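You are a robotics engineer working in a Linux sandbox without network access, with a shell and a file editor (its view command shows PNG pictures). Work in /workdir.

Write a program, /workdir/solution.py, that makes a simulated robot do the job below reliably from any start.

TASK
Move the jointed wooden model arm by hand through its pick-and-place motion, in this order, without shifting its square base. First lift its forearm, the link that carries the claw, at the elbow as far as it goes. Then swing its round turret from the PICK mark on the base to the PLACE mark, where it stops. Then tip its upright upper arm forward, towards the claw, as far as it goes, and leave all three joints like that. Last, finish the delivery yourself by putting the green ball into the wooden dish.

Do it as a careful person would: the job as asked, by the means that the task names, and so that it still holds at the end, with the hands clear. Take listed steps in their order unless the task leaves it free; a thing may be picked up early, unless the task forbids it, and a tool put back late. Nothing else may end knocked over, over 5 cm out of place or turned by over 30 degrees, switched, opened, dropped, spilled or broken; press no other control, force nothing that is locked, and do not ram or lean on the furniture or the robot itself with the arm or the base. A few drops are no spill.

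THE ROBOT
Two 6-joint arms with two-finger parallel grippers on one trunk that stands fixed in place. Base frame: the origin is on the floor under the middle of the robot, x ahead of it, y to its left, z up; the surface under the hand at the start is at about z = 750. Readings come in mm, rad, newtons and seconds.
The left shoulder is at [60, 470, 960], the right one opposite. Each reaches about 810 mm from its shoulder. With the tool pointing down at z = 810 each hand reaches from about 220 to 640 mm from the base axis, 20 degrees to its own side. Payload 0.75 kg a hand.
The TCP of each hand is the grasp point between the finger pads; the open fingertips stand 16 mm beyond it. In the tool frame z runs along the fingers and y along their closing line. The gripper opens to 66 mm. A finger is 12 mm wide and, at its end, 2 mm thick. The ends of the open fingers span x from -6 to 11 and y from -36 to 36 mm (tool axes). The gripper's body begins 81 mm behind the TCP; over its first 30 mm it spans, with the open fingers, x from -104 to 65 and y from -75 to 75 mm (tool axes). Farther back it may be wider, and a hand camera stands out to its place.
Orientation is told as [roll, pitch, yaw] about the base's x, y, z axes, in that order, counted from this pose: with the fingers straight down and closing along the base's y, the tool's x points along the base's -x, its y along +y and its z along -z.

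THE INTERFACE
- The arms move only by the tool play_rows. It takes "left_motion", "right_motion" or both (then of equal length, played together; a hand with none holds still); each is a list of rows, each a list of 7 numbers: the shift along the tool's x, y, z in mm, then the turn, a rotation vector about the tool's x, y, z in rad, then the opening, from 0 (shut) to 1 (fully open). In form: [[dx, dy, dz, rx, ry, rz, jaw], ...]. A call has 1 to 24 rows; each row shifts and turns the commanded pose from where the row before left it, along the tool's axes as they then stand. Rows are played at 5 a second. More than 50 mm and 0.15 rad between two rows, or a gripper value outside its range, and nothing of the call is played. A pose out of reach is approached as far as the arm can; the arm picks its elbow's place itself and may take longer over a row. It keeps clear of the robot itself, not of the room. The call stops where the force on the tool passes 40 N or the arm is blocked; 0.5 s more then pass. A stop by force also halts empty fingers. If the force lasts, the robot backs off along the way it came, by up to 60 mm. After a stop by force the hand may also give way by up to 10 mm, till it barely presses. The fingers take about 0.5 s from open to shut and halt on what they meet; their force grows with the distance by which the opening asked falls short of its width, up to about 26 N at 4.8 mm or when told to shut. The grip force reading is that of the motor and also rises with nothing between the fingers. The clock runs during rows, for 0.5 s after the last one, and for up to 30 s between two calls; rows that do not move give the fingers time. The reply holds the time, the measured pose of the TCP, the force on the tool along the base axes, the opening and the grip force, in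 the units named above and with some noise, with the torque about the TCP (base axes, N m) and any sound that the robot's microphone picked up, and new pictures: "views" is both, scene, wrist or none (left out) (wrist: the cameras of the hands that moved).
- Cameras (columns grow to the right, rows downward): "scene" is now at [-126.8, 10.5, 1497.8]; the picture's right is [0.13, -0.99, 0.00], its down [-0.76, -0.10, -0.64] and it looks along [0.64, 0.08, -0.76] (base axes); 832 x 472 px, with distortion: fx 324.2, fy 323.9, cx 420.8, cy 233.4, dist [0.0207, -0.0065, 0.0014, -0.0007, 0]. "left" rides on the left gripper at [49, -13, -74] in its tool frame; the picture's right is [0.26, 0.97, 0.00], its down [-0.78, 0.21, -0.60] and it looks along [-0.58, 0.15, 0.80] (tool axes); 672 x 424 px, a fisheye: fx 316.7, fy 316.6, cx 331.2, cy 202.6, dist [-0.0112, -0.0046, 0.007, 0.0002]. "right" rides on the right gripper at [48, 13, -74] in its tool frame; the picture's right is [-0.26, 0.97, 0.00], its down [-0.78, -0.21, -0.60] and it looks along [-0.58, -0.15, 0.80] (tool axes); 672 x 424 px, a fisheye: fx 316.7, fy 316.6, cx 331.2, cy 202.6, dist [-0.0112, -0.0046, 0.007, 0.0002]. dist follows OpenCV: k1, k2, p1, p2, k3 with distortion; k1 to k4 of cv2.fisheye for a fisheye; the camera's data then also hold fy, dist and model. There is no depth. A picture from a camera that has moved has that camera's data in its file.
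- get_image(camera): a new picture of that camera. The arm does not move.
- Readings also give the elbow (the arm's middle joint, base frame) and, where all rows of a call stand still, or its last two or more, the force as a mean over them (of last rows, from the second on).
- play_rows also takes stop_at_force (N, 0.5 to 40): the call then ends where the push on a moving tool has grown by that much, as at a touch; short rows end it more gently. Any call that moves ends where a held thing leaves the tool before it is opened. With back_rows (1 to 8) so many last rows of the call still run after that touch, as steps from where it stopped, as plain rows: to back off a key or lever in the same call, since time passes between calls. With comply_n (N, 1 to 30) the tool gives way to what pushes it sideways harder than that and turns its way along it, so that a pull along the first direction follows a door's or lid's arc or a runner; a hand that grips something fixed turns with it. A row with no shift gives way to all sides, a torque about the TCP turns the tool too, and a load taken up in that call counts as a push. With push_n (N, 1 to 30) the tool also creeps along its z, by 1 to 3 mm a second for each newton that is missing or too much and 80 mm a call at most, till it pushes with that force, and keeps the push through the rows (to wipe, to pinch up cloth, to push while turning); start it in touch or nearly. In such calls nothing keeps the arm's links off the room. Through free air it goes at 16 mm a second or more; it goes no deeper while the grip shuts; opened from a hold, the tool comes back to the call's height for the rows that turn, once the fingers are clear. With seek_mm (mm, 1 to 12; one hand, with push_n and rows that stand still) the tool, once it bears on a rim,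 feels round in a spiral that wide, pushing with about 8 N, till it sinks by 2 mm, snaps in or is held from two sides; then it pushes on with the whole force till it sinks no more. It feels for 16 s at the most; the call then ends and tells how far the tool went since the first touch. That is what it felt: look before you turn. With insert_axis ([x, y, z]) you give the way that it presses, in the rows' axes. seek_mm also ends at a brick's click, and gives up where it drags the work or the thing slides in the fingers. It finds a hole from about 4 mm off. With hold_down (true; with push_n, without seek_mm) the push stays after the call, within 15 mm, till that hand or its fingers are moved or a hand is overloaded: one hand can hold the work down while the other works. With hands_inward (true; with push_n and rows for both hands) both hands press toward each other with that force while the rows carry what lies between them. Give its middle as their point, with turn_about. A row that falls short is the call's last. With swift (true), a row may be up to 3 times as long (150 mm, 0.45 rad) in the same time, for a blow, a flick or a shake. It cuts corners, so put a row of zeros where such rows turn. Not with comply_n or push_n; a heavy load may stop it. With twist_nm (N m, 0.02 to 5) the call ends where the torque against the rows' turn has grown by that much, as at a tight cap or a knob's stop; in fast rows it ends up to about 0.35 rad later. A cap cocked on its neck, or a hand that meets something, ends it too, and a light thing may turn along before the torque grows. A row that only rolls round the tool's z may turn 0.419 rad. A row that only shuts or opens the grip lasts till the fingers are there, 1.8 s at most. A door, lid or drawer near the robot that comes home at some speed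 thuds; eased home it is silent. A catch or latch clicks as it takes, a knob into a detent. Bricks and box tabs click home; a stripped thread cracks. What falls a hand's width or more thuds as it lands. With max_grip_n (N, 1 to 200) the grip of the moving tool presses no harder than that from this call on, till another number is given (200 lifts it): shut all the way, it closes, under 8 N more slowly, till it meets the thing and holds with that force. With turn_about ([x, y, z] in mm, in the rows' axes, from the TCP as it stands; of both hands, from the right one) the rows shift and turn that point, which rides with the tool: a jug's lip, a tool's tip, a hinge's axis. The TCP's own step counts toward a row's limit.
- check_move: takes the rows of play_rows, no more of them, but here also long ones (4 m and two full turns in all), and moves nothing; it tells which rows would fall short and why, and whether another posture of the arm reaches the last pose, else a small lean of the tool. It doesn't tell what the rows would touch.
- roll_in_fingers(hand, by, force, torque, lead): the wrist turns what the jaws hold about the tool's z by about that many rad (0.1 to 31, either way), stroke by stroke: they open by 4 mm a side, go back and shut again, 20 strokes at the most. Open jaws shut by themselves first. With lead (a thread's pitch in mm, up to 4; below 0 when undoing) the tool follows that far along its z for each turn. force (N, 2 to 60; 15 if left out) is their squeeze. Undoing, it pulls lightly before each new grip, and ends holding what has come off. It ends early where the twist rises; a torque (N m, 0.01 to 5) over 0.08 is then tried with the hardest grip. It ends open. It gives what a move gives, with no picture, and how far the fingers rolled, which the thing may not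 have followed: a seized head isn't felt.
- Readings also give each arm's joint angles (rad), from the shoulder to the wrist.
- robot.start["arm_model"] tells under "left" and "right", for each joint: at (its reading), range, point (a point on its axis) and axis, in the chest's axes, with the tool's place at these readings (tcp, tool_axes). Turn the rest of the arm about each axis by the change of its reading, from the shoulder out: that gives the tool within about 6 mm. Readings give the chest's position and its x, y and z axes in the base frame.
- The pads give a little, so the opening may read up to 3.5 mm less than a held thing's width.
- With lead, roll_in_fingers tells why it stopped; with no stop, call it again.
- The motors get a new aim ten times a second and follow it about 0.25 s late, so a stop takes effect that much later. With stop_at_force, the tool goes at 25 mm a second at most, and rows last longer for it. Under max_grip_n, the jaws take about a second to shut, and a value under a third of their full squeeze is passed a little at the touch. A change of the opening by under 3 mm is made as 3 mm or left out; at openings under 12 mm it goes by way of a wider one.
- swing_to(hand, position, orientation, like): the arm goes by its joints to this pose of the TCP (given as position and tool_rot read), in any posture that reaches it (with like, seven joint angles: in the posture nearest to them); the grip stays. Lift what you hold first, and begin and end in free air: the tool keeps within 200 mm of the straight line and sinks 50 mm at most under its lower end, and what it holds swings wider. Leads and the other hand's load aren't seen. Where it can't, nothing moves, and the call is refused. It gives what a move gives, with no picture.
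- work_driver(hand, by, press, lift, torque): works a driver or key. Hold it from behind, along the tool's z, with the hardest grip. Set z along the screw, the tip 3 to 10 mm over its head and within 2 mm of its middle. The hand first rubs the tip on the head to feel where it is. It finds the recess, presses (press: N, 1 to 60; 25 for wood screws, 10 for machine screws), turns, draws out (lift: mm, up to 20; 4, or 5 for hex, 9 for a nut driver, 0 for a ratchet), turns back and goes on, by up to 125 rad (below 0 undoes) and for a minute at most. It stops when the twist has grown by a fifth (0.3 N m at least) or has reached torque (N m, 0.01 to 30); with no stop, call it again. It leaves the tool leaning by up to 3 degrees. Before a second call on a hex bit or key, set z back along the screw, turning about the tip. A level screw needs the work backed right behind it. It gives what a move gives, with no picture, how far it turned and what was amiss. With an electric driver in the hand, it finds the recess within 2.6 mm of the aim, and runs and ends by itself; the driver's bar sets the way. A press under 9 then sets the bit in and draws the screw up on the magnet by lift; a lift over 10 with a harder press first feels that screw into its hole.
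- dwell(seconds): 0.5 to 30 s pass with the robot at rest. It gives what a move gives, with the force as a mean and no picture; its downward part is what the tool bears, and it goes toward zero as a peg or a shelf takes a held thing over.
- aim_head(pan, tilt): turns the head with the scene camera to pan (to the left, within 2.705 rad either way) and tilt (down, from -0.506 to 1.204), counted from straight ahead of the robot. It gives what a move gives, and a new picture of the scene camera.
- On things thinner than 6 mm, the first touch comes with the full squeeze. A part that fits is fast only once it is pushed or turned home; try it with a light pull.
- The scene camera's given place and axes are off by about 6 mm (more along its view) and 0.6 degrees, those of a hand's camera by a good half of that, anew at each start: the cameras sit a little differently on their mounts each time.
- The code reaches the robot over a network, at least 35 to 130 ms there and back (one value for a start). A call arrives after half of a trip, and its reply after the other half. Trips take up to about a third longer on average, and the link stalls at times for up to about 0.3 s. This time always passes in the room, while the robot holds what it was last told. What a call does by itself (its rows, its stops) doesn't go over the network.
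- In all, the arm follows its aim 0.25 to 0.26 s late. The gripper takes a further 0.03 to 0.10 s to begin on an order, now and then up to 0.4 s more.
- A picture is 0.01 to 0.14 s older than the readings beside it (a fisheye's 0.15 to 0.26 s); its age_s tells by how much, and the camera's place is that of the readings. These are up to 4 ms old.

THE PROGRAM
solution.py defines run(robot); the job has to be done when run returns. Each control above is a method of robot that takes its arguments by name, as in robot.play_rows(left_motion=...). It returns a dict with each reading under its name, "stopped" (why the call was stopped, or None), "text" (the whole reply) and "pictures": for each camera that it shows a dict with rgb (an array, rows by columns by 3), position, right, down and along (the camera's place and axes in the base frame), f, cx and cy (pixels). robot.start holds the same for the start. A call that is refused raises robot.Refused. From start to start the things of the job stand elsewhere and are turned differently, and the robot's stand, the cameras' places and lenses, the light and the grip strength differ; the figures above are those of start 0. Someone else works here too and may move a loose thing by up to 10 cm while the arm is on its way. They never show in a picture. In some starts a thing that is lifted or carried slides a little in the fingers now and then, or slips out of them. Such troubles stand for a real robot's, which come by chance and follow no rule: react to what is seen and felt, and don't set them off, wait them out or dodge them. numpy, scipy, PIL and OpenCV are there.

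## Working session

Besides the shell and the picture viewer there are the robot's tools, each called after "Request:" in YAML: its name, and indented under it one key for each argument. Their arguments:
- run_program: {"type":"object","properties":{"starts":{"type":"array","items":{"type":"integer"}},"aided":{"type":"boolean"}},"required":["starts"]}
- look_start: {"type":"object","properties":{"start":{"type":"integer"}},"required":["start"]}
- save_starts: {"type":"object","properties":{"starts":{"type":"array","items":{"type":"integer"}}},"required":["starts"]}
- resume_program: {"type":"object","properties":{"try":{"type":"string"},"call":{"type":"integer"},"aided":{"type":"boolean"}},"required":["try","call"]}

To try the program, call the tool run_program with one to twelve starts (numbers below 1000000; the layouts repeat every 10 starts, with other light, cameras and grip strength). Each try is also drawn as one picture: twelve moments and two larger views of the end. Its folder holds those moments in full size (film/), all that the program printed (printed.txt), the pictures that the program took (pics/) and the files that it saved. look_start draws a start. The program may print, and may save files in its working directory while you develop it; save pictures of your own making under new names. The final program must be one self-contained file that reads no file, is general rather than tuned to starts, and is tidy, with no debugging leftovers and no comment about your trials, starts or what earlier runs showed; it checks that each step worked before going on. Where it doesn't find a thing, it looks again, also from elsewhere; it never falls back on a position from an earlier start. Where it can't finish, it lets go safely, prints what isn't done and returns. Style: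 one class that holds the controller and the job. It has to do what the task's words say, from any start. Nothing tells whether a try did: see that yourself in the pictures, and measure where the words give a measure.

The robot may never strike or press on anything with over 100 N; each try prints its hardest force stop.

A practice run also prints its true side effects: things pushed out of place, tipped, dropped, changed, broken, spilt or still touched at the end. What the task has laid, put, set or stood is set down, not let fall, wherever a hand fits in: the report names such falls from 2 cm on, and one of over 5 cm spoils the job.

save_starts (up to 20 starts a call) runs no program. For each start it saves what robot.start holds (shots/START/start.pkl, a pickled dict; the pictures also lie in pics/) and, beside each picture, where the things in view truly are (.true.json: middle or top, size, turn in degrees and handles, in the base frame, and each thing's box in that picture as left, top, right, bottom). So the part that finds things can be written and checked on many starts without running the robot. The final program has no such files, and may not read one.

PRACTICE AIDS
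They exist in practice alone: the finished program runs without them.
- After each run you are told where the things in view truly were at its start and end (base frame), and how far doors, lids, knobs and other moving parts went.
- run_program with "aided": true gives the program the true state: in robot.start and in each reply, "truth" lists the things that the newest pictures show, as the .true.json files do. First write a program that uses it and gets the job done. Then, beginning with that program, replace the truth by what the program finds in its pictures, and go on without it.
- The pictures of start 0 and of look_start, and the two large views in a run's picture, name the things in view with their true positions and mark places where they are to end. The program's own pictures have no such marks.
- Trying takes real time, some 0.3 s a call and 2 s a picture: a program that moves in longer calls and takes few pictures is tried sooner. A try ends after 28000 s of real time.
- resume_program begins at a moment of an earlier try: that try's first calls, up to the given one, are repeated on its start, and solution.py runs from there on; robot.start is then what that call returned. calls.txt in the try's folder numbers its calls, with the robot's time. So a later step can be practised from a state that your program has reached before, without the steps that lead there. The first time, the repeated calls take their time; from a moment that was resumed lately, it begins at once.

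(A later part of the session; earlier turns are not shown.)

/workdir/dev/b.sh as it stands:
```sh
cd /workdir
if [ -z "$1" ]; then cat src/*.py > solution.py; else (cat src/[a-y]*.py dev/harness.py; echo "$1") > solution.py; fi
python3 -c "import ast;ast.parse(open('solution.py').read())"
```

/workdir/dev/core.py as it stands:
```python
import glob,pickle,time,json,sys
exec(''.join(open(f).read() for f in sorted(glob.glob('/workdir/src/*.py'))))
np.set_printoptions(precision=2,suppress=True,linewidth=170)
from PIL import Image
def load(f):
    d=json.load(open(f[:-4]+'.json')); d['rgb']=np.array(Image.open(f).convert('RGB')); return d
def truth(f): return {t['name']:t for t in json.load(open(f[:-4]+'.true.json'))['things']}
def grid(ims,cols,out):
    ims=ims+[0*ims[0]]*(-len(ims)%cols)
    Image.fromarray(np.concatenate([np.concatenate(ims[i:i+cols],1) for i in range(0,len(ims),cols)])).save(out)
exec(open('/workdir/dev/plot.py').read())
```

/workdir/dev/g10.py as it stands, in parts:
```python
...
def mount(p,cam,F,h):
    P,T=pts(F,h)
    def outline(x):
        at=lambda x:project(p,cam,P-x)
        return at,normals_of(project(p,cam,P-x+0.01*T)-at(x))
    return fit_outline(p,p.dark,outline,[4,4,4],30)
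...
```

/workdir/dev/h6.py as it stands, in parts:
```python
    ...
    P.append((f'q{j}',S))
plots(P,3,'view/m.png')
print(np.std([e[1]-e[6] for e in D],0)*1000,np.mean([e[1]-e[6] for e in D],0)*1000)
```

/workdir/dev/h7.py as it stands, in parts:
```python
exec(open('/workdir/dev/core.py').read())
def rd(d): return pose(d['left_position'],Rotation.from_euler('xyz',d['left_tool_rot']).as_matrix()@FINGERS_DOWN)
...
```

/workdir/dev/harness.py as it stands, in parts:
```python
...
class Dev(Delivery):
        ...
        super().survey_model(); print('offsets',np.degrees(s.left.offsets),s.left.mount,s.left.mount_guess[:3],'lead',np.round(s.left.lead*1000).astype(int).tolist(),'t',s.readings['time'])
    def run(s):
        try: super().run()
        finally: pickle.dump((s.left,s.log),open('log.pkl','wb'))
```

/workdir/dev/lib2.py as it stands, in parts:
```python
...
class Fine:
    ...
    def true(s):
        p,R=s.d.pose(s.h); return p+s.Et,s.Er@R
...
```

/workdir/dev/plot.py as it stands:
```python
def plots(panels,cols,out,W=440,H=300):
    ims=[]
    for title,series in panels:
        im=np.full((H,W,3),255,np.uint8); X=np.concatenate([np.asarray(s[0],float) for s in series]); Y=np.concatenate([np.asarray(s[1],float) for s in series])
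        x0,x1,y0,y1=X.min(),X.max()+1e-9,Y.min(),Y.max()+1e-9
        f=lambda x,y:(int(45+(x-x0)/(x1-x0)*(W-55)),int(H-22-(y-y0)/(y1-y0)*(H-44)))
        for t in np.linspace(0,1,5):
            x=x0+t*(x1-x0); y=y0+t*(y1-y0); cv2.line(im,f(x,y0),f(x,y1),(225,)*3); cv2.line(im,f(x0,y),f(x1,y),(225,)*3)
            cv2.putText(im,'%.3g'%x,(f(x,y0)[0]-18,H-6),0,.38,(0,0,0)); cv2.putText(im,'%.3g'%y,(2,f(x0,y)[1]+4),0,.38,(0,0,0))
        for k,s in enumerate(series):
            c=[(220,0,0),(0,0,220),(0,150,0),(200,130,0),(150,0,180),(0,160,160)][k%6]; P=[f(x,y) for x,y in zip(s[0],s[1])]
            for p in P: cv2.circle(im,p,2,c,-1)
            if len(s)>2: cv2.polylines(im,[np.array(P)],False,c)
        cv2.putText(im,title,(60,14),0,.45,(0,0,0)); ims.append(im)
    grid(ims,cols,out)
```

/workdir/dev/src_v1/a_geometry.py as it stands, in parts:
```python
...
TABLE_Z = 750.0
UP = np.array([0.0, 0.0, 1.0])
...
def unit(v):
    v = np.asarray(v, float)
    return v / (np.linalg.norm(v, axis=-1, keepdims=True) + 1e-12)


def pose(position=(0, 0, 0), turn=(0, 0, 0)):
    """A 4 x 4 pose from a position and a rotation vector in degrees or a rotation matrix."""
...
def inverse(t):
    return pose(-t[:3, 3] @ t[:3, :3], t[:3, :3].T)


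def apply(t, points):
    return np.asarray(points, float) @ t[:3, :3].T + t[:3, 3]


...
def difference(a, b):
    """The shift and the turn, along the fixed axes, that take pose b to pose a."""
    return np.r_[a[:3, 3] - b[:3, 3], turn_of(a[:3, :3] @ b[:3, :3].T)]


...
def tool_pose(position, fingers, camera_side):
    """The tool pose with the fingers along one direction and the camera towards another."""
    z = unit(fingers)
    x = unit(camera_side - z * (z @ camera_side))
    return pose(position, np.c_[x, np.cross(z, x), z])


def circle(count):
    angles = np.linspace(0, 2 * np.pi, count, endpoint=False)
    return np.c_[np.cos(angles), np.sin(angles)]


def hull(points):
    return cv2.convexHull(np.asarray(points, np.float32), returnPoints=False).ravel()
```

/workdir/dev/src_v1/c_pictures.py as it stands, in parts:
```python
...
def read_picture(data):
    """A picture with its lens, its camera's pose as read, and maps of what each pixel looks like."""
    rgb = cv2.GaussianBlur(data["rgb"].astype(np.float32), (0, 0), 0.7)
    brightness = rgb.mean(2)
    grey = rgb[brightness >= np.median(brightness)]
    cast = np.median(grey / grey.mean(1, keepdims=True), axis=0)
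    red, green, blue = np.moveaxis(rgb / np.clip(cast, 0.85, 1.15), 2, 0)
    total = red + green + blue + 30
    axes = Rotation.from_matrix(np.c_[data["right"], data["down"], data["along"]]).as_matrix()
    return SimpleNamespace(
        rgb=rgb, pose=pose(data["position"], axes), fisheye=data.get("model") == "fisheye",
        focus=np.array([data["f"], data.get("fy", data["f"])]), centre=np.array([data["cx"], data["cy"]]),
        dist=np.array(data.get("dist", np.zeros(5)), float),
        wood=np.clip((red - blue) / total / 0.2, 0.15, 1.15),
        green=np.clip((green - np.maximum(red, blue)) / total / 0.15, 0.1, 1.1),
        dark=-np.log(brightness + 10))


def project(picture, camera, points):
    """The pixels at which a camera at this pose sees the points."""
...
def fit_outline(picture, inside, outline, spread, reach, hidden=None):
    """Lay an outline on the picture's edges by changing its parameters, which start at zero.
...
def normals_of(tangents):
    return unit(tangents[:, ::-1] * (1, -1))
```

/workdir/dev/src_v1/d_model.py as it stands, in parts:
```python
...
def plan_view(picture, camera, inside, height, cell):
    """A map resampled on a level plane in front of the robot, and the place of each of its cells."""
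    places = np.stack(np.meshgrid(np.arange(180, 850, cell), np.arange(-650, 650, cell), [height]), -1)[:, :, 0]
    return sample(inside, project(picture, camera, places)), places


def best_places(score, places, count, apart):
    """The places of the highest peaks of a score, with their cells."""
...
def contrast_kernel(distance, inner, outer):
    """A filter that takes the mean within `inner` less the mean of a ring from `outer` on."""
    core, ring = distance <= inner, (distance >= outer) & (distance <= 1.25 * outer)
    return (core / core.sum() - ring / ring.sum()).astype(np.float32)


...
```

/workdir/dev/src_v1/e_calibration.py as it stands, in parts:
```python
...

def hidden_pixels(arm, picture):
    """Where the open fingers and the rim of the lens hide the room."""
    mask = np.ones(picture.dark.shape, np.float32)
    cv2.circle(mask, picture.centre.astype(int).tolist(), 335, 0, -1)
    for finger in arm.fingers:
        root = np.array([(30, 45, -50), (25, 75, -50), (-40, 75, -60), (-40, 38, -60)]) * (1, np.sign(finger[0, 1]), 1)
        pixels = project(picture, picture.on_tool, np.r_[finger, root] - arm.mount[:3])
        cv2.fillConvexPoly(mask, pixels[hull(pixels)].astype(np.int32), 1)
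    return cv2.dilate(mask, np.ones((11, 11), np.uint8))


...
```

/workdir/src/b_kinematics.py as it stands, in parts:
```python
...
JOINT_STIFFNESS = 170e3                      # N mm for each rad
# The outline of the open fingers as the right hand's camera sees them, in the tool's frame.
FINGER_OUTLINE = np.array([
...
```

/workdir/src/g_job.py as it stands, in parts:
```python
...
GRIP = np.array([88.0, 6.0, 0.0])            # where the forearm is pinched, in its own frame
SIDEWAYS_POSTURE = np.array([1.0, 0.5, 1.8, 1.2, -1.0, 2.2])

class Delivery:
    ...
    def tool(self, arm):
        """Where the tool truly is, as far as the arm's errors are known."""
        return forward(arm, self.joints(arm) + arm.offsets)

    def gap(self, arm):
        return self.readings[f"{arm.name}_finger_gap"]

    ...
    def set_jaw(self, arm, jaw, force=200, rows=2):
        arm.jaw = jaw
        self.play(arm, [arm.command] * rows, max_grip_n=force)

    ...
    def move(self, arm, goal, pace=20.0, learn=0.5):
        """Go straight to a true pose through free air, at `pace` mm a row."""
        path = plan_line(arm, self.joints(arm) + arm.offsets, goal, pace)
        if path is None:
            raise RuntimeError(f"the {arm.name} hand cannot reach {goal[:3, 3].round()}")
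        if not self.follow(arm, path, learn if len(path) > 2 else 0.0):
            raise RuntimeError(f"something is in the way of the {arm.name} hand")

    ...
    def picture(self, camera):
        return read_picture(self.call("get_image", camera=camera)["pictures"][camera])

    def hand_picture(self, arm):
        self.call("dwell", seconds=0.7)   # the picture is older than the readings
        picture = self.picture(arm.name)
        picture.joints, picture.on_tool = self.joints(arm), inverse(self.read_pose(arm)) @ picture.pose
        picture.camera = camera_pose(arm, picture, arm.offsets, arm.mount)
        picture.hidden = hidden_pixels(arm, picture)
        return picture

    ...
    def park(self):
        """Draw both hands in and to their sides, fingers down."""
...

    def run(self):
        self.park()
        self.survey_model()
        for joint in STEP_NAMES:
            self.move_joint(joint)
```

Request:
run_program:
  starts: [2,7,0]
  aided: true

```text
start 2: the program ran to its end; ended at 189 s after 100 calls; force stops 0; side effects: none; picture: runs/017_start2/film.png
truly, at the start (base frame, mm): wooden forearm middle [593.0, 96.0, 946.0], turned to 21.9 degrees (shut 0.0, open 50.0); wooden turret middle [590.0, 213.0, 791.0], turned to 0.0 degrees (shut 0.0, open 90.0); wooden upper arm middle [590.0, 205.0, 884.0], turned to 25.0 degrees (shut 0.0, open 25.0); green ball middle [568.0, -74.0, 766.0], turned 162.0 degrees; wooden dish top [485.0, -181.0, 754.0], turned 50.0 degrees; blue claw tab middle [575.0, 52.0, 952.0], turned to -6.0 degrees (shut -6.0, open 16.0); lamp shade middle [576.0, -204.0, 1127.0], turned to -0.0 degrees (shut 0.0, open -35.0); upper wing nut middle [573.0, 200.0, 939.0], turned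 to -0.0 degrees (shut 0.0, open -180.0); wooden dish middle [485.0, -181.0, 765.0], turned 50.0 degrees; green ball seat middle [550.0, -30.0, 752.0], turned -90.0 degrees
truly, at the end (base frame, mm): wooden forearm middle [431.0, 208.0, 937.0], turned to 49.5 degrees (shut 0.0, open 50.0); wooden turret middle [592.0, 210.0, 791.0], turned to 89.9 degrees (shut 0.0, open 90.0); wooden upper arm middle [562.0, 210.0, 877.0], turned to 0.1 degrees (shut 0.0, open 25.0); green ball middle [568.0, -74.0, 766.0], turned 162.0 degrees; wooden dish top [485.0, -181.0, 754.0], turned 50.0 degrees; upper wing nut middle [534.0, 227.0, 925.0], turned to 0.0 degrees (shut 0.0, open -180.0); blue claw tab middle [387.0, 226.0, 945.0], turned to -6.0 degrees (shut -6.0, open 16.0); lower wing nut middle [589.0, 233.0, 830.0], turned to 0.0 degrees (shut 0.0, open -180.0); wooden arm middle [589.0, 210.0, 762.0], turned -91.0 degrees; kitchen scale tare button middle [599.0, 438.0, 769.0], slid to -0.0 (shut 0.0, open 2.0); pencil middle [710.0, 370.0, 754.0], turned -10.0 degrees; kitchen scale middle [680.0, 500.0, 759.0], turned -85.0 degrees; lamp shade middle [576.0, -204.0, 1127.0], turned to -0.0 degrees (shut 0.0, open -35.0); yellow ball middle [650.0, -30.0, 770.0], turned -90.0 degrees; green ball seat middle [550.0, -30.0, 752.0], turned -90.0 degrees; wooden dish middle [485.0, -181.0, 765.0], turned 50.0 degrees
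truly, parts that move: wooden forearm turns from 0 (shut) to 50 (open) degrees: 21.9 at the start, 21.9 to 50 on the way, 49.5 at the end; wooden turret turns from 0 (shut) to 90 (open) degrees: 0 at the start, 0 to 90 on the way, 89.9 at the end; wooden upper arm turns from 0 (shut) to 25 (open) degrees: 25 at the start, -0 to 25 on the way, 0.1 at the end; blue claw tab turns from -6 (shut) to 16 (open) degrees: -6 at the start, -6 to -6 on the way, -6 at the end; lamp shade turns from 0 (shut) to -35 (open) degrees: -0 at the start, -0 to -0 on the way, -0 at the end; upper wing nut turns from 0 (shut) to -180 (open) degrees: -0 at the start, -0 to -0 on the way, 0 at the end; kitchen scale tare button slides from 0 (shut) to 2 (open) mm: -0 at the start, -0 to -0 on the way, -0 at the end; lower wing nut turns from 0 (shut) to -180 (open) degrees: 0 at the start, 0 to 0 on the way, 0 at the end
offsets [-0.2 -0.1  0.1  1.4  0.5  1.1] [ 5.   0.7  3.2  0.1  0.  -0.1] [3.1 0.6 3.4] lead [[0, 4, -3, -3, 2, 0], [-1, -2, 3, 1, 2, 0]] t 52.0
pinch True [ 1.4 -2.   0.1  0.3 -0.1 -0.5] 14.3 <-0.0 5.1 21.9|590,210 -90.0> t 61.8
    [-1.7 -1.2 -1.2  2.  -0.3 -0.2] [-3 -1 -6  9  6 25] 14.7 20.5 <1.3 5.0 50.0|590,210 -90.0> 
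led 2 <1.3 5.0 50.0|590,210 -90.0>
released <1.8 5.1 50.0|590,210 -90.0>
obs 10 True [587.  206.  748.3 -90.2   1.6   4.7  49.6] [ 0.7  5.5 49.7]
obs 11 True [587.4 205.8 748.1 -90.1   2.4   4.7  50. ] [ 4.   4.4 51.4]
pinch True [ 0.3 -1.6 -0.4 -0.  -0.1 -0.3] 15.0 <1.7 5.5 50.0|590,210 -90.0> t 101.4
    [ 0.1 -0.1 -1.2  0.4  0.1  0.1] [-1  0  0  0 -8  3] 15.0 2.4 <46.7 5.5 49.9|590,210 -90.0> 
    [-0.1 -2.6 -0.1 -0.1 -0.2 -0.3] [-5 -4  6 -2  1  2] 15.0 2.5 <87.6 5.0 50.0|590,210 -90.0> 
led 0 <87.6 5.0 50.0|590,210 -90.0>
released <87.4 5.1 50.0|590,210 -90.0>
obs 12 True [586.1 206.9 748.2 -90.3  87.1   5.   49.8] [87.7  5.3 50.1]
obs 13 True [585.9 206.3 747.9 -90.3  87.    5.1  49.6] [85.5  4.9 47.8]
pinch True [ 1.9 -1.2  0.2  0.2 -0.1  0.3] 14.3 <87.4 5.1 49.4|590,210 -90.0> t 140.4
    [ 0.5 -1.3  0.2  0.1  0.   0. ] [-3  0  3 -1 -4 -3] 14.7 1.7 <90.0 5.4 49.4|590,210 -90.0> 
led 0 <90.0 5.4 49.4|590,210 -90.0>
released <90.0 5.4 49.4|590,210 -90.0>
obs 14 True [585.7 207.  748.1 -90.3  89.9   5.3  49.3] [90.3  5.4 49.4]
obs 15 True [585.5 206.5 747.7 -90.3  89.9   5.3  49.1] [88.1  4.5 46.8]
pinch True [ 0.6 -0.7  0.  -0.1 -0.3 -0. ] 13.6 <90.0 5.5 48.5|590,210 -90.0> t 166.3
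    [ 1.6  0.1  0.2 -0.4 -0.1  0.2] [ 1 -5  4 -7  4  3] 14.0 21.1 <89.9 27.6 47.7|590,210 -90.0> 
    [ 2.4  0.1  0.6 -0.5 -0.1  0.6] [  0  -4   2 -13   3   6] 14.0 21.1 <90.0 30.0 47.1|589,210 -90.0> 
    [ 1.5  0.4  1.   0.2 -1.3  0.1] [ 1  3  4  3 -5 15] 14.3 21.5 <89.9 30.0 49.3|589,210 -91.0> 
led 1 <89.9 30.0 49.3|589,210 -91.0>
released <89.9 29.9 49.5|589,210 -91.0>
obs 16 True [584.8 207.  747.9 -90.6  91.6  29.3  50.2] [92.1 29.1 50.3]
obs 17 True [584.7 206.5 747.3 -90.5  89.7  30.4  50. ] [88.9 33.  51.2]

start 7: the program ran to its end; ended at 165 s after 86 calls; force stops 0; side effects: none; picture: runs/017_start7/film.png
truly, at the start (base frame, mm): wooden forearm middle [543.0, -4.0, 946.0], turned to 21.9 degrees (shut 0.0, open 50.0); wooden turret middle [540.0, 113.0, 791.0], turned to 0.0 degrees (shut 0.0, open 90.0); wooden upper arm middle [540.0, 105.0, 884.0], turned to 25.0 degrees (shut 0.0, open 25.0); green ball middle [486.0, -44.0, 766.0], turned -72.0 degrees; wooden dish top [309.0, -212.0, 754.0], turned -51.0 degrees; upper wing nut middle [523.0, 100.0, 939.0], turned to -0.0 degrees (shut 0.0, open -180.0); lower wing nut middle [517.0, 110.0, 830.0], turned to 0.0 degrees (shut 0.0, open -180.0); blue claw tab middle [525.0, -47.0, 952.0], turned to -6.0 degrees (shut -6.0, open 16.0); cardboard chute middle [555.0, -756.0, 792.0], turned -90.0 degrees; wooden arm middle [540.0, 110.0, 762.0], turned -90.0 degrees; lamp shade middle [526.0, -304.0, 1127.0], turned to -0.0 degrees (shut 0.0, open -35.0); kitchen scale tare button middle [549.0, 338.0, 769.0], slid to -0.0 (shut 0.0, open 2.0); duct tape roll middle [682.0, -744.0, 777.0], turned -90.0 degrees
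truly, at the end (base frame, mm): wooden forearm middle [380.0, 110.0, 937.0], turned to 50.0 degrees (shut 0.0, open 50.0); wooden turret middle [541.0, 110.0, 791.0], turned to 90.0 degrees (shut 0.0, open 90.0); wooden upper arm middle [511.0, 111.0, 877.0], turned to 0.0 degrees (shut 0.0, open 25.0); green ball middle [486.0, -44.0, 766.0], turned -72.0 degrees; wooden dish top [309.0, -212.0, 754.0], turned -51.0 degrees; upper wing nut middle [484.0, 128.0, 925.0], turned to 0.0 degrees (shut 0.0, open -180.0); blue claw tab middle [337.0, 128.0, 945.0], turned to -6.0 degrees (shut -6.0, open 16.0); lower wing nut middle [539.0, 134.0, 830.0], turned to -0.0 degrees (shut 0.0, open -180.0); wooden arm middle [538.0, 110.0, 762.0], turned -91.0 degrees; kitchen scale tare button middle [549.0, 338.0, 769.0], slid to -0.0 (shut 0.0, open 2.0); lamp shade middle [526.0, -304.0, 1127.0], turned to -0.0 degrees (shut 0.0, open -35.0); pencil middle [660.0, 270.0, 754.0], turned -10.0 degrees; kitchen scale middle [630.0, 400.0, 759.0], turned -85.0 degrees; wooden dish middle [309.0, -212.0, 765.0], turned -51.0 degrees; yellow ball middle [600.0, -130.0, 770.0], turned -90.0 degrees; green ball seat middle [500.0, -130.0, 752.0], turned -90.0 degrees
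truly, parts that move: wooden forearm turns from 0 (shut) to 50 (open) degrees: 21.9 at the start, 21.9 to 50 on the way, 50 at the end; wooden turret turns from 0 (shut) to 90 (open) degrees: 0 at the start, 0 to 90 on the way, 90 at the end; wooden upper arm turns from 0 (shut) to 25 (open) degrees: 25 at the start, -0 to 25 on the way, 0 at the end; upper wing nut turns from 0 (shut) to -180 (open) degrees: -0 at the start, -0 to -0 on the way, 0 at the end; lower wing nut turns from 0 (shut) to -180 (open) degrees: 0 at the start, 0 to 0 on the way, -0 at the end; blue claw tab turns from -6 (shut) to 16 (open) degrees: -6 at the start, -6 to -6 on the way, -6 at the end; lamp shade turns from 0 (shut) to -35 (open) degrees: -0 at the start, -0 to -0 on the way, -0 at the end; kitchen scale tare button slides from 0 (shut) to 2 (open) mm: -0 at the start, -0 to -0 on the way, -0 at the end
offsets [ 0.2  0.2 -0.7 -0.3 -0.1 -1.2] [-0.2  0.6  0.9 -0.5  0.1  0.1] [-1.1  0.7  0.5] lead [[0, 0, -6, -2, 0, 0], [2, 1, 2, 1, 2, 0]] t 53.4
pinch True [-0.2 -2.2  0.8  0.4 -0.1 -0.4] 14.1 <-0.0 5.1 22.5|540,110 -90.0> t 63.2
    [ 0.8 -0.8 -1.2  3.2 -0.2 -0.5] [ 2 -2 -2 12 -7 46] 14.4 32.6 <0.1 5.0 50.0|540,110 -90.0> 
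led 2 <0.1 5.0 50.0|540,110 -90.0>
released <0.2 5.2 50.0|540,110 -90.0>
obs 10 True [544.  108.9 751.1 -90.    0.6   5.2  49.9] [ 0.8  5.2 50. ]
obs 11 True [544.2 109.  750.7 -89.9  -0.3   4.9  49.3] [-2.3  4.2 46.8]
pinch True [ 0.  -0.2  0.2  0.4 -0.3 -0.3] 14.4 <0.1 5.4 49.8|540,110 -90.0> t 104.3
    [-1.2  0.1 -0.7  0.4 -0.1 -0.1] [-1  2 -4  0 -2  5] 14.4 3.8 <45.9 5.3 49.4|540,110 -90.0> 
    [-1.1 -1.3  0.7 -0.2 -0.1 -0.4] [-3 -2  4  1  5  1] 14.4 3.9 <90.0 5.3 49.8|540,110,z778 -90.0> 
led 0 <90.0 5.3 49.8|540,110,z778 -90.0>
released <89.7 5.0 49.8|539,111 -90.0>
obs 12 True [543.2 110.5 750.9 -90.5  90.2   5.   49.8] [90.   5.1 49.8]
obs 13 True [542.9 109.9 750.5 -90.6  89.6   4.8  49.3] [87.5  4.5 47.2]
pinch True [ 0.2 -0.5  0.1 -0.1  0.1 -0.1] 13.7 <89.7 5.0 50.0|539,111 -90.0> t 142.2
    [ 0.6  0.4  0.3 -0.  -0.7 -0.1] [ 2 -1  3  3  1  9] 13.7 33.0 <89.6 26.4 48.5|539,110 -91.0> 
    [ 1.1  0.2  0.8 -0.3 -0.4  0.3] [ 1 -1  1 -7  3 10] 13.7 33.1 <89.5 30.0 48.4|539,110 -91.0> 
    [ 0.8  1.3  0.6  0.1 -2.6  0.3] [ 3  4 -3  0 -3 44] 14.1 32.3 <90.0 30.0 50.0|538,110 -91.0> 
led 1 <90.0 30.0 50.0|538,110 -91.0>
released <90.0 30.0 50.0|538,110 -91.0>
obs 14 True [542.1 110.4 750.7 -91.   92.   29.7  50.8] [92.7 29.8 51.3]
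obs 15 True [542.1 110.3 750.7 -91.   90.9  29.8  50.4] [87.1 28.  43.8]

start 0: the program ran to its end; ended at 161 s after 85 calls; force stops 0; side effects: none; picture: runs/017_start0/film.png
truly, at the start (base frame, mm): wooden forearm middle [593.0, 46.0, 946.0], turned to 21.9 degrees (shut 0.0, open 50.0); wooden turret middle [590.0, 163.0, 791.0], turned to 0.0 degrees (shut 0.0, open 90.0); wooden upper arm middle [590.0, 155.0, 884.0], turned to 25.0 degrees (shut 0.0, open 25.0); green ball middle [577.0, -131.0, 766.0], turned 47.0 degrees; wooden dish top [436.0, -261.0, 754.0], turned 152.0 degrees; upper wing nut middle [573.0, 150.0, 939.0], turned to -0.0 degrees (shut 0.0, open -180.0); blue claw tab middle [575.0, 2.0, 952.0], turned to -6.0 degrees (shut -6.0, open 16.0); lamp shade middle [576.0, -254.0, 1127.0], turned to -0.0 degrees (shut 0.0, open -35.0); lower wing nut middle [567.0, 160.0, 830.0], turned to 0.0 degrees (shut 0.0, open -180.0); wooden dish middle [436.0, -261.0, 765.0], turned 152.0 degrees; green ball seat middle [550.0, -80.0, 752.0], turned -90.0 degrees
truly, at the end (base frame, mm): wooden forearm middle [431.0, 156.0, 936.0], turned to 49.2 degrees (shut 0.0, open 50.0); wooden turret middle [593.0, 160.0, 791.0], turned to 89.7 degrees (shut 0.0, open 90.0); wooden upper arm middle [562.0, 160.0, 877.0], turned to 0.0 degrees (shut 0.0, open 25.0); green ball middle [577.0, -131.0, 766.0], turned 47.0 degrees; wooden dish top [436.0, -261.0, 754.0], turned 152.0 degrees; upper wing nut middle [535.0, 176.0, 925.0], turned to -0.0 degrees (shut 0.0, open -180.0); blue claw tab middle [388.0, 174.0, 943.0], turned to -6.0 degrees (shut -6.0, open 16.0); lower wing nut middle [590.0, 183.0, 830.0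], turned to -0.0 degrees (shut 0.0, open -180.0); wooden arm middle [590.0, 160.0, 762.0], turned -90.0 degrees; kitchen scale tare button middle [599.0, 388.0, 769.0], slid to -0.0 (shut 0.0, open 2.0); pencil middle [710.0, 320.0, 754.0], turned -10.0 degrees; kitchen scale middle [680.0, 450.0, 759.0], turned -85.0 degrees; lamp shade middle [576.0, -254.0, 1127.0], turned to -0.0 degrees (shut 0.0, open -35.0); wooden dish middle [436.0, -261.0, 765.0], turned 152.0 degrees; yellow ball middle [650.0, -80.0, 770.0], turned -90.0 degrees; green ball seat middle [550.0, -80.0, 752.0], turned -90.0 degrees
truly, parts that move: wooden forearm turns from 0 (shut) to 50 (open) degrees: 21.9 at the start, 21.9 to 50 on the way, 49.2 at the end; wooden turret turns from 0 (shut) to 90 (open) degrees: 0 at the start, 0 to 90 on the way, 89.7 at the end; wooden upper arm turns from 0 (shut) to 25 (open) degrees: 25 at the start, -0 to 25 on the way, 0 at the end; upper wing nut turns from 0 (shut) to -180 (open) degrees: -0 at the start, -0 to -0 on the way, -0 at the end; blue claw tab turns from -6 (shut) to 16 (open) degrees: -6 at the start, -6 to -6 on the way, -6 at the end; lamp shade turns from 0 (shut) to -35 (open) degrees: -0 at the start, -0 to -0 on the way, -0 at the end; lower wing nut turns from 0 (shut) to -180 (open) degrees: 0 at the start, 0 to 0 on the way, -0 at the end; kitchen scale tare button slides from 0 (shut) to 2 (open) mm: -0 at the start, -0 to -0 on the way, -0 at the end
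offsets [-1.4 -0.5  0.3  5.3 -0.4  1.3] [2.6 1.5 0.1 0.1 0.3 0.2] [0.5 1.6 0.4] lead [[1, 4, -12, 0, -1, 0], [-2, 0, 3, 0, 0, 0]] t 52.1
pinch True [ 0.9 -0.6  0.1  0.1 -0.2 -0.2] 14.2 <-0.0 5.0 21.9|590,160 -90.0> t 61.9
    [-1.  -1.3 -1.7  2.4 -0.1 -0.3] [-2 -2 -4  9 -1 33] 14.9 26.3 <0.8 5.0 50.0|590,160 -90.0> 
led 2 <0.8 5.0 50.0|590,160 -90.0>
released <0.8 5.0 50.0|590,160 -90.0>
obs 10 True [588.7 153.9 749.6 -90.3   0.7   4.9  49.6] [ 1.   4.7 49.7]
obs 11 True [588.7 153.9 749.3 -90.2   0.6   4.8  49.4] [-0.9  4.2 47.7]
pinch True [ 1.8  1.  -1.   0.4 -0.1 -0.1] 14.5 <0.8 5.0 49.7|590,160 -90.0> t 101.2
    [ 0.6 -0.9 -1.4 -0.1 -0.1  0. ] [-1 -7  4 -4  4  4] 14.5 2.5 <45.4 5.2 49.1|590,160 -90.0> 
    [-0.6 -2.3  1.  -0.5 -0.2 -0.3] [-4 -4  5 -6  5  4] 14.5 2.9 <90.0 5.1 49.9|590,160 -90.0> 
led 0 <90.0 5.1 49.9|590,160 -90.0>
released <90.0 5.1 49.8|590,160 -90.0>
obs 12 True [588.2 154.3 749.3 -90.2  89.4   5.   49.6] [90.8  5.2 50.1]
obs 13 True [587.8 153.3 748.8 -90.2  89.5   4.8  49.2] [88.4  4.1 47.4]
pinch True [ 2.  -0.8  0.2 -0.2 -0.2 -0.1] 13.9 <90.0 5.1 49.6|590,160 -90.0> t 138.7
    [ 1.5  0.8 -0.3 -0.1 -0.6  0.1] [ 3 -4  4 -1  2  9] 13.9 25.8 <90.0 27.5 47.8|590,160 -90.0> 
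    [ 2.4  0.6  0.6 -0.3 -0.4  0.3] [ 2 -3  5 -5  2  6] 13.9 26.4 <89.8 30.0 47.5|590,160 -90.0> 
    [ 2.   0.5 -0.  -0.  -1.7  0. ] [ 3 -4  7  2  1 26] 14.2 26.5 <89.8 30.0 49.0|590,160 -90.0> 
led 1 <89.8 30.0 49.0|590,160 -90.0>
released <89.7 30.0 49.2|590,160 -90.0>
obs 14 True [588.1 154.1 748.9 -90.2  90.8  29.3  49.3] [91.5 29.3 49.7]
obs 15 True [587.7 153.3 748.2 -90.1  89.1  30.3  49.2] [88.4 33.3 50.6]
```

```bash
cd /workdir && cat > dev/k1.py <<'E'
exec(open('/workdir/dev/core.py').read())
ims=[]
for n in range(20):
    f=f'shots/{n}/pics/000_right.png'
    fs=glob.glob(f'shots/{n}/pics/*right.png'); T=truth(fs[0]); d=load(fs[0])
    for name,pos in (('wooden dish',None),('green ball',None)):
        if name in T and len(ims)<24:
            t=T[name]; l,tp,r,b=t['box']; cx,cy=(l+r)//2,(tp+b)//2; h=max(r-l,b-tp,40)*0.75
            im=cv2.warpAffine(d['rgb'],np.array([[100/h,0,100-cx*100/h],[0,100/h,100-cy*100/h]]),(200,200),flags=cv2.INTER_CUBIC)
            cv2.putText(im,str(n),(3,14),0,.5,(255,255,0)); ims.append(im)
grid(ims,6,'view/m.png')
for n in range(10):
    L=json.load(open(glob.glob(f'shots/{n}/pics/*scene.true.json')[0]))['things']
    print(n,[(t['name'],t.get('middle',t.get('top')),t.get('size')) for t in L if t['name'] in('wooden dish','green ball')])
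E
python3 dev/k1.py
```

```text
Traceback (most recent call last):
  File "/workdir/dev/k1.py", line 8, in <module>
    t=T[name]; l,tp,r,b=t['box']; cx,cy=(l+r)//2,(tp+b)//2; h=max(r-l,b-tp,40)*0.75
                        ~^^^^^^^
KeyError: 'box'
```

View /workdir/view/m.png

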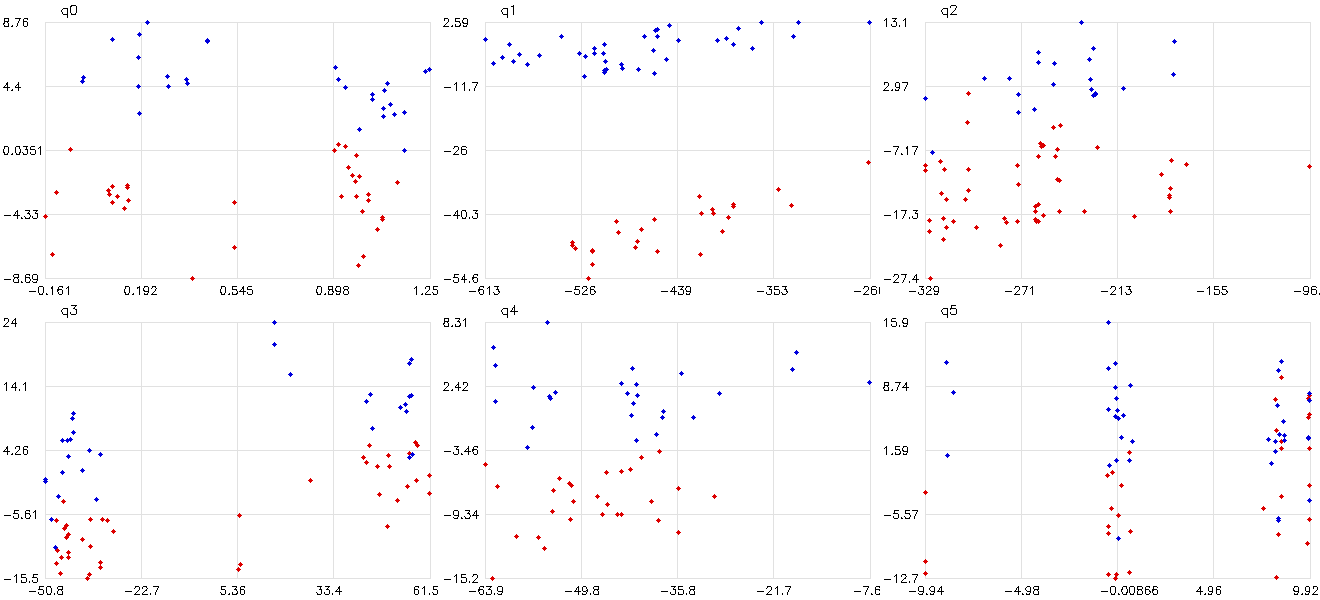

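```bash
cd /workdir && python3 - <<'E'
exec(open('/workdir/dev/core.py').read())
L=json.load(open('shots/0/pics/000_scene.true.json'))['things'] if glob.glob('shots/0/pics/000_scene.true.json') else print(glob.glob('shots/0/pics/*'))
for t in L:
    if t['name'] in('wooden dish','green ball'): print(t)
E
```

```text
{'name': 'green ball', 'centre': [577.0, -131.0, 766.0], 'size': [33.0, 33.0, 33.0], 'yaw': 47.0, 'tilt': 0, 'foot_top_z': [750.0, 783.0], 'box': [491, 213, 503, 223]}
{'name': 'wooden dish', 'top': [436.0, -261.0, 754.0], 'size': [56.0, 56.0], 'yaw': 152.0}
{'name': 'wooden dish', 'centre': [436.0, -261.0, 765.0], 'size': [104.0, 104.0, 29.0], 'yaw': 152.0, 'tilt': 0, 'foot_top_z': [750.0, 779.0], 'box': [528, 242, 567, 276]}
```

```bash
cd /workdir && sed -i "s/if name in T and len/if name in T and 'box' in T[name] and len/; s/t.get('middle',t.get('top'))/t.get('centre',t.get('top'))/" dev/k1.py && python3 dev/k1.py
```

```text
0 [('green ball', [577.0, -131.0, 766.0], [33.0, 33.0, 33.0]), ('wooden dish', [436.0, -261.0, 754.0], [56.0, 56.0]), ('wooden dish', [436.0, -261.0, 765.0], [104.0, 104.0, 29.0])]
1 [('green ball', [545.0, -239.0, 766.0], [33.0, 33.0, 33.0]), ('wooden dish', [340.0, -179.0, 754.0], [56.0, 56.0]), ('wooden dish', [340.0, -179.0, 765.0], [104.0, 104.0, 29.0])]
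2 [('green ball', [568.0, -74.0, 766.0], [33.0, 33.0, 33.0]), ('wooden dish', [485.0, -181.0, 754.0], [56.0, 56.0]), ('wooden dish', [485.0, -181.0, 765.0], [104.0, 104.0, 29.0])]
3 [('green ball', [562.0, -44.0, 766.0], [33.0, 33.0, 33.0]), ('wooden dish', [381.0, -174.0, 754.0], [56.0, 56.0]), ('wooden dish', [381.0, -174.0, 765.0], [104.0, 104.0, 29.0])]
4 [('green ball', [536.0, -43.0, 766.0], [33.0, 33.0, 33.0]), ('wooden dish', [415.0, -101.0, 754.0], [56.0, 56.0])]
5 [('green ball', [516.0, -140.0, 766.0], [33.0, 33.0, 33.0]), ('wooden dish', [371.0, -205.0, 754.0], [56.0, 56.0])]
6 [('green ball', [453.0, 35.0, 766.0], [33.0, 33.0, 33.0]), ('wooden dish', [332.0, -77.0, 754.0], [56.0, 56.0]), ('wooden dish', [332.0, -77.0, 765.0], [104.0, 104.0, 29.0])]
7 [('green ball', [486.0, -44.0, 766.0], [33.0, 33.0, 33.0]), ('wooden dish', [309.0, -212.0, 754.0], [56.0, 56.0])]
8 [('green ball', [531.0, -119.0, 766.0], [33.0, 33.0, 33.0]), ('wooden dish', [392.0, -130.0, 754.0], [56.0, 56.0]), ('wooden dish', [392.0, -130.0, 765.0], [104.0, 104.0, 29.0])]
9 [('green ball', [550.0, -31.0, 766.0], [33.0, 33.0, 33.0]), ('wooden dish', [356.0, -122.0, 754.0], [56.0, 56.0]), ('wooden dish', [356.0, -122.0, 765.0], [104.0, 104.0, 29.0])]
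```

View /workdir/view/m.png

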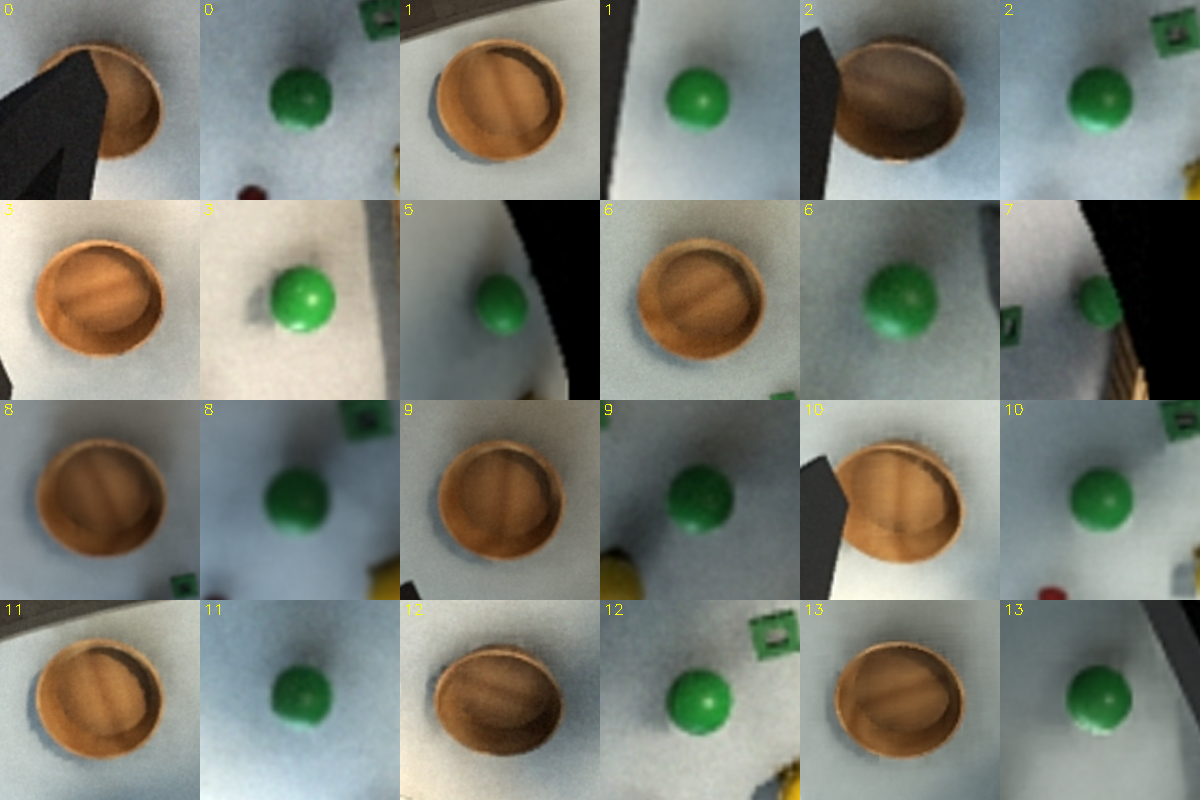

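```bash
cd /workdir && cat > src/f_round.py <<'E'

# ------------------------------------------------------------------------- the ball and the dish
# The ball's place is its middle. The dish's place is the middle of a ball that lies in it.

BALL_RADIUS = 16.5


def round_thing(name, colour, height, profile):
    """A thing that is turned about the vertical, from pairs of radius and height above its place."""
    points = np.concatenate([np.c_[radius * circle(64), np.full(64, z)] for radius, z in profile])
    return SimpleNamespace(name=name, colour=colour, z=TABLE_Z + height, points=points, radius=points[:, 0].max())


BALL = round_thing("green ball", "green", BALL_RADIUS, BALL_RADIUS * circle(64))
DISH = round_thing("wooden dish", "wood", 20.5, [(41, -20.5), (52, 6.5), (51.5, 8.5)])


def fit_round(picture, camera, thing, place, spread):
    """Fit the place and the slant of a round thing to a picture."""
    def pixels_of(x, points):
        return project(picture, camera, apply(pose(place + x[:3], (*x[3:], 0)), points))

    def outline(x):
        points = thing.points[hull(pixels_of(x, thing.points))]
        pixels = pixels_of(x, points)
        return lambda y: pixels_of(y, points), normals_of(np.roll(pixels, -1, 0) - np.roll(pixels, 1, 0))

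    width = np.ptp(pixels_of(np.zeros(5), thing.points), axis=0).max()
    fit = fit_outline(picture, getattr(picture, thing.colour), outline, spread, width / 4, picture.hidden)
    fit.place = place + fit.x[:3]
    return fit


def find_round(picture, thing, near=None):
    """The place of a round thing, or None. `near` is where it was last, if it was seen before."""
    colour, places = plan_view(picture, picture.camera, getattr(picture, thing.colour), thing.z, 3.0)
    distance = np.hypot(*np.meshgrid(*[np.arange(-120, 121, 3.0)] * 2))
    score = cv2.filter2D(colour, -1, contrast_kernel(distance, thing.radius, thing.radius + 20))
    if near is not None:
        score[np.linalg.norm(places - near, axis=2) > 170] = 0
    spread = (20, 20, 15, 4, 4) if picture.fisheye else (20, 20, 2, 0.5, 0.5)
    for place, cell in best_places(score, places, 4, 2 * thing.radius):
        fit = fit_round(picture, picture.camera, thing, place, spread)
        DEBUG.append((score[cell], fit.share, fit.count, *fit.place))
        if score[cell] > 0.35 and fit.share > 0.65 and fit.count >= 20 and abs(fit.place[2] - thing.z) < 30:
            return fit.place
    return None
DEBUG=[]
E
python3 - <<'E'
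p='/workdir/src/c_pictures.py'; s=open(p).read()
s=s.replace('''    axes = Rotation.from_matrix(np.c_[data["right"], data["down"], data["along"]]).as_matrix()
    return SimpleNamespace(
        rgb=rgb, pose=pose(data["position"], axes), fisheye''','''    camera = pose(data["position"], Rotation.from_matrix(np.c_[data["right"], data["down"], data["along"]]).as_matrix())
    return SimpleNamespace(
        rgb=rgb, pose=camera, camera=camera, hidden=None, fisheye''')
open(p,'w').write(s)
E
cat > dev/k2.py <<'E'
exec(open('/workdir/dev/core.py').read())
for cam in sys.argv[1:]:
  for n in range(20):
    f=glob.glob(f'shots/{n}/pics/*{cam}.png')[0]; T=truth(glob.glob(f'shots/{n%10}/pics/*scene.png')[0]); p=read_picture(load(f)); out=[]
    for th in (BALL,DISH):
        DEBUG.clear(); t0=time.time(); r=find_round(p,th); t=T[th.name]; c=np.r_[t.get('centre',t.get('top'))[:2],th.z]
        out.append('%-18s'%(None if r is None else np.round(r-c).astype(int))+' '.join('%.2f/%.2f/%d'%d[:3] for d in DEBUG))
    print(cam,n,' | '.join('%-64s'%o for o in out))
print(time.time()-t0)
E
python3 dev/k2.py scene right
```

```text
scene 0 [ 1 -2  0]        0.87/1.00/96                                   | [-1 -1  0]        0.89/0.79/54                                  
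scene 1 [-7  6  0]        0.89/0.93/89                                   | [-7  4  0]        0.94/0.84/57                                  
scene 2 [-9  1  0]        0.82/0.81/76                                   | [-10   3   0]     0.65/0.66/45                                  
scene 3 [23  3  0]        0.96/0.93/89                                   | [20  1  0]        0.94/0.75/51                                  
scene 4 [15  5  0]        0.89/0.82/77                                   | [10  5  0]        0.96/0.82/56                                  
scene 5 [10 -5  0]        0.79/1.00/94                                   | [ 6 -6  0]        0.94/0.82/56                                  
scene 6 [13 -1  0]        0.92/0.82/75                                   | None              0.92/0.59/40 0.45/0.24/16 0.44/0.31/21 0.40/0.29/20
scene 7 [3 0 0]           0.91/1.00/92                                   | [0 1 0]           0.95/0.78/53                                  
scene 8 [ 0 -1  0]        0.82/0.86/81                                   | None              0.92/0.59/40 0.64/0.21/14 0.49/0.29/20 0.45/0.25/17
scene 9 None              0.72/0.62/58 0.42/0.39/36 0.01/0.00/0 0.01/0.00/0 | None              0.92/0.59/40 0.59/0.22/15 0.53/0.46/31 0.46/0.32/22
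scene 10 [-3  4  0]        0.91/0.94/90                                   | [-2  2  0]        0.96/0.93/63                                  
scene 11 [-12   9   0]     0.87/0.84/81                                   | None              0.92/0.57/39 0.54/0.31/21 0.48/0.21/14 0.37/0.32/22
scene 12 [-19   8   0]     0.81/0.73/69                                   | [-19   9   0]     0.91/0.84/57                                  
scene 13 [-21   9   0]     0.87/0.86/81                                   | None              0.91/0.57/39 0.47/0.29/20 0.44/0.28/19 0.43/0.26/18
scene 14 [4 9 0]           0.92/1.00/94                                   | [4 9 0]           0.96/0.87/59                                  
scene 15 [1 5 0]           0.89/0.82/77                                   | None              0.91/0.59/40 0.48/0.26/18 0.47/0.29/20 0.44/0.28/19
scene 16 [-3  0  0]        0.84/0.77/71                                   | None              0.92/0.57/39 0.61/0.35/24 0.50/0.34/23 0.43/0.25/17
scene 17 [-6 -2  0]        0.86/0.84/77                                   | None              0.93/0.63/43 0.49/0.29/20 0.42/0.26/18 0.41/0.28/19
scene 18 [-8 19  0]        0.81/0.95/87                                   | None              0.92/0.65/44 0.77/0.41/28 0.50/0.28/19 0.46/0.29/20
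scene 19 [-11 -11   0]     0.94/0.88/83                                   | [-13  -8   0]     0.96/0.82/56                                  
right 0 [  9   4 -12]     0.91/0.85/80                                   | None              0.53/0.24/16 0.51/0.51/35 0.43/0.16/11 0.35/0.06/4
right 1 [-18 -17 -14]     0.94/0.83/78                                   | [-14  -7 -13]     0.93/0.80/53                                  
right 2 [ 11  14 -15]     0.89/0.82/75                                   | None              0.75/0.65/44 0.53/0.19/13 0.32/0.18/12 0.28/0.12/8
right 3 [-19  20 -15]     0.95/0.96/88                                   | [ -9   6 -17]     0.95/0.88/58                                  
right 4 None              0.06/0.00/0 0.05/0.00/0 0.04/0.00/0 0.04/0.00/0 | None              0.47/0.21/14 0.39/0.25/17 0.11/0.00/0 0.11/0.10/7
right 5 [-35  43  -1]     0.97/0.89/93                                   | None              0.46/0.22/15 0.41/0.08/5 0.32/0.20/8 0.20/0.12/8
right 6 [  5 -13 -15]     0.89/0.90/76                                   | [ -8  -9 -13]     0.95/0.92/61                                  
right 7 None              0.92/0.54/56 0.23/0.36/37 0.18/0.15/9 0.07/0.10/10 | None              0.47/0.22/15 0.44/0.57/16 0.34/0.24/16 0.25/0.06/3
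right 8 [ -2 -17 -20]     0.79/0.86/77                                   | [ -9  -8 -14]     0.93/0.85/56                                  
right 9 [ 30 -52  -4]     0.96/0.88/83                                   | [  6 -31   3]     0.97/0.85/56                                  
right 10 [  4  -7 -17]     0.94/1.00/94                                   | [ -1 -13  -2]     0.93/0.69/46                                  
right 11 [-19 -20  -9]     0.83/0.66/62                                   | [-13 -10 -13]     0.92/0.89/59                                  
right 12 [10  6 -8]        0.93/1.00/94                                   | [14 -1 -9]        0.95/0.71/48                                  
right 13 [-19  12 -15]     0.90/0.82/75                                   | [ -2  -3 -23]     0.93/0.80/53                                  
right 14 None              0.06/0.00/0 0.05/0.00/0 0.04/0.00/0 0.04/0.00/0 | None              0.51/0.21/14 0.34/0.25/17 0.25/0.10/7 0.16/0.00/0
right 15 [ 3 13 -8]        0.95/0.86/77                                   | [  8  -3 -10]     0.98/0.93/63                                  
right 16 [  3 -13 -18]     0.90/0.94/79                                   | [ -8  -6 -20]     0.95/0.79/52                                  
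right 17 [ 13   8 -13]     0.91/0.95/84                                   | [  6  -1 -11]     0.97/0.92/61                                  
right 18 [ -6 -11 -14]     0.90/0.94/85                                   | [-11  -5  -9]     0.97/0.86/57                                  
right 19 [ 26 -45 -10]     0.96/1.00/92                                   | [ 10 -26  -9]     0.99/0.94/62                                  
0.015179157257080078
```

```bash
cd /workdir && python3 - <<'E'
p='src/e_calibration.py'; s=open(p).read()
s=s.replace('''def hidden_pixels(arm, picture):
    """Where the open fingers and the rim of the lens hide the room."""''','''def hidden_pixels(arm, picture, gap):
    """Where the fingers and the rim of the lens hide the room."""''')
s=s.replace('''        root = np.array([(30, 45, -50), (25, 75, -50), (-40, 75, -60), (-40, 38, -60)]) * (1, np.sign(finger[0, 1]), 1)
        pixels = project(picture, picture.on_tool, np.r_[finger, root] - arm.mount[:3])
''','''        side = np.sign(finger[0, 1])
        root = np.array([(30, 45, -50), (25, 75, -50), (-40, 75, -60), (-40, 38, -60)]) * (1, side, 1)
        points = np.r_[finger, root] - (0, side * (OPENING - gap) / 2, 0)
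        pixels = project(picture, picture.on_tool, points - arm.mount[:3])
''')
open(p,'w').write(s)
p='src/b_kinematics.py'; s=open(p).read()
s=s.replace("# The outline of the open","OPENING = 66.0\n# The outline of the open")
open(p,'w').write(s)
p='src/g_job.py'; s=open(p).read()
s=s.replace("hidden_pixels(arm, picture)","hidden_pixels(arm, picture, self.gap(arm))")
s=s.replace("SIDEWAYS_POSTURE =","BALL_GRIP = np.array([2.0, 0.0, 8.0])        # where the ball is held, in the tool's frame\nSIDEWAYS_POSTURE =")
s=s.replace('''    def run(self):''','''    # ---- the ball

    def ball_pose(self, place, back=0.0, up=0.0):
        """The tool pose that holds the ball at a place, the fingers slanted no more than the reach asks."""
        shoulder = self.right.points[1]
        outwards = unit((place - shoulder) * (1, 1, 0))
        for slant in np.radians(np.arange(22, 60, 3)):
            hand = tool_pose(place, np.sin(slant) * outwards - np.cos(slant) * UP, -outwards) @ pose(-BALL_GRIP)
            if np.linalg.norm(apply(hand, (0, 0, -200)) - shoulder) < 570:
                break
        return pose((0, 0, up)) @ hand @ pose((0, 0, -back))

    def run(self):''')
open(p,'w').write(s)
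p='dev/harness.py'; s=open(p).read()
s=s.replace("    def run(s):\n","    def picture(s,c):\n        p=super().picture(c); s.data=s.readings['pictures'][c]; return p\n    def run(s):\n")
open(p,'w').write(s)
E
cat > dev/x2.py <<'E'
class X(Dev):
    def look(s,th,near,tag):
        p=s.hand_picture(s.right); DEBUG.clear(); r=find_round(p,th,near); T=s.tool(s.right)
        print(s.n,tag,r,None if r is None else apply(inverse(T),r),' '.join('%.2f/%.2f/%d'%d[:3] for d in DEBUG),s.gap(s.right)); return near if r is None else r
    def run(s):
        R=s.right; s.park()
        T={t['name']:t for t in s.readings['truth']+s.robot.start['truth']}
        ball=np.array(T['green ball']['centre']); dish=np.r_[T['wooden dish'].get('centre',T['wooden dish'].get('top'))[:2],DISH.z]; print(ball,dish,R.mount)
        way=R.points[1]*(1,1,0)+270*unit((ball-R.points[1])*(1,1,0))+(0,0,870)
        s.move(R,s.ball_pose(way),30)
        s.move(R,s.ball_pose(dish,up=80)); dish=s.look(DISH,dish,'dish 80')
        s.move(R,s.ball_pose(ball,up=80))
        for back in (70,28,0):
            s.move(R,s.ball_pose(ball,back),pace=10); print(difference(s.tool(R),s.ball_pose(ball,back))); ball=s.look(BALL,ball,back)
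        s.set_jaw(R,0); s.look(BALL,ball,'held'); s.move(R,s.ball_pose(ball,up=42),pace=8); s.look(BALL,ball,'lifted')
        side=np.cross(UP,unit((dish-R.points[1])*(1,1,0))); out=np.cross(side,UP)
        for tag,off in (('left',70*side),('before',-60*out),('right',-70*side),('above',0*side)):
            s.move(R,s.ball_pose(dish+off,up=42),pace=10); s.look(DISH,dish,tag)
        s.move(R,s.ball_pose(dish,up=5),pace=8); s.look(DISH,dish,'down'); s.set_jaw(R,0.7)
        s.move(R,s.ball_pose(dish,back=70),pace=10); s.set_jaw(R,1); s.look(DISH,dish,'end'); s.look(BALL,dish,'end')
def run(robot): X(robot).run()
E
sh dev/b.sh "$(cat dev/x2.py)"
```

```text
(no output)
```

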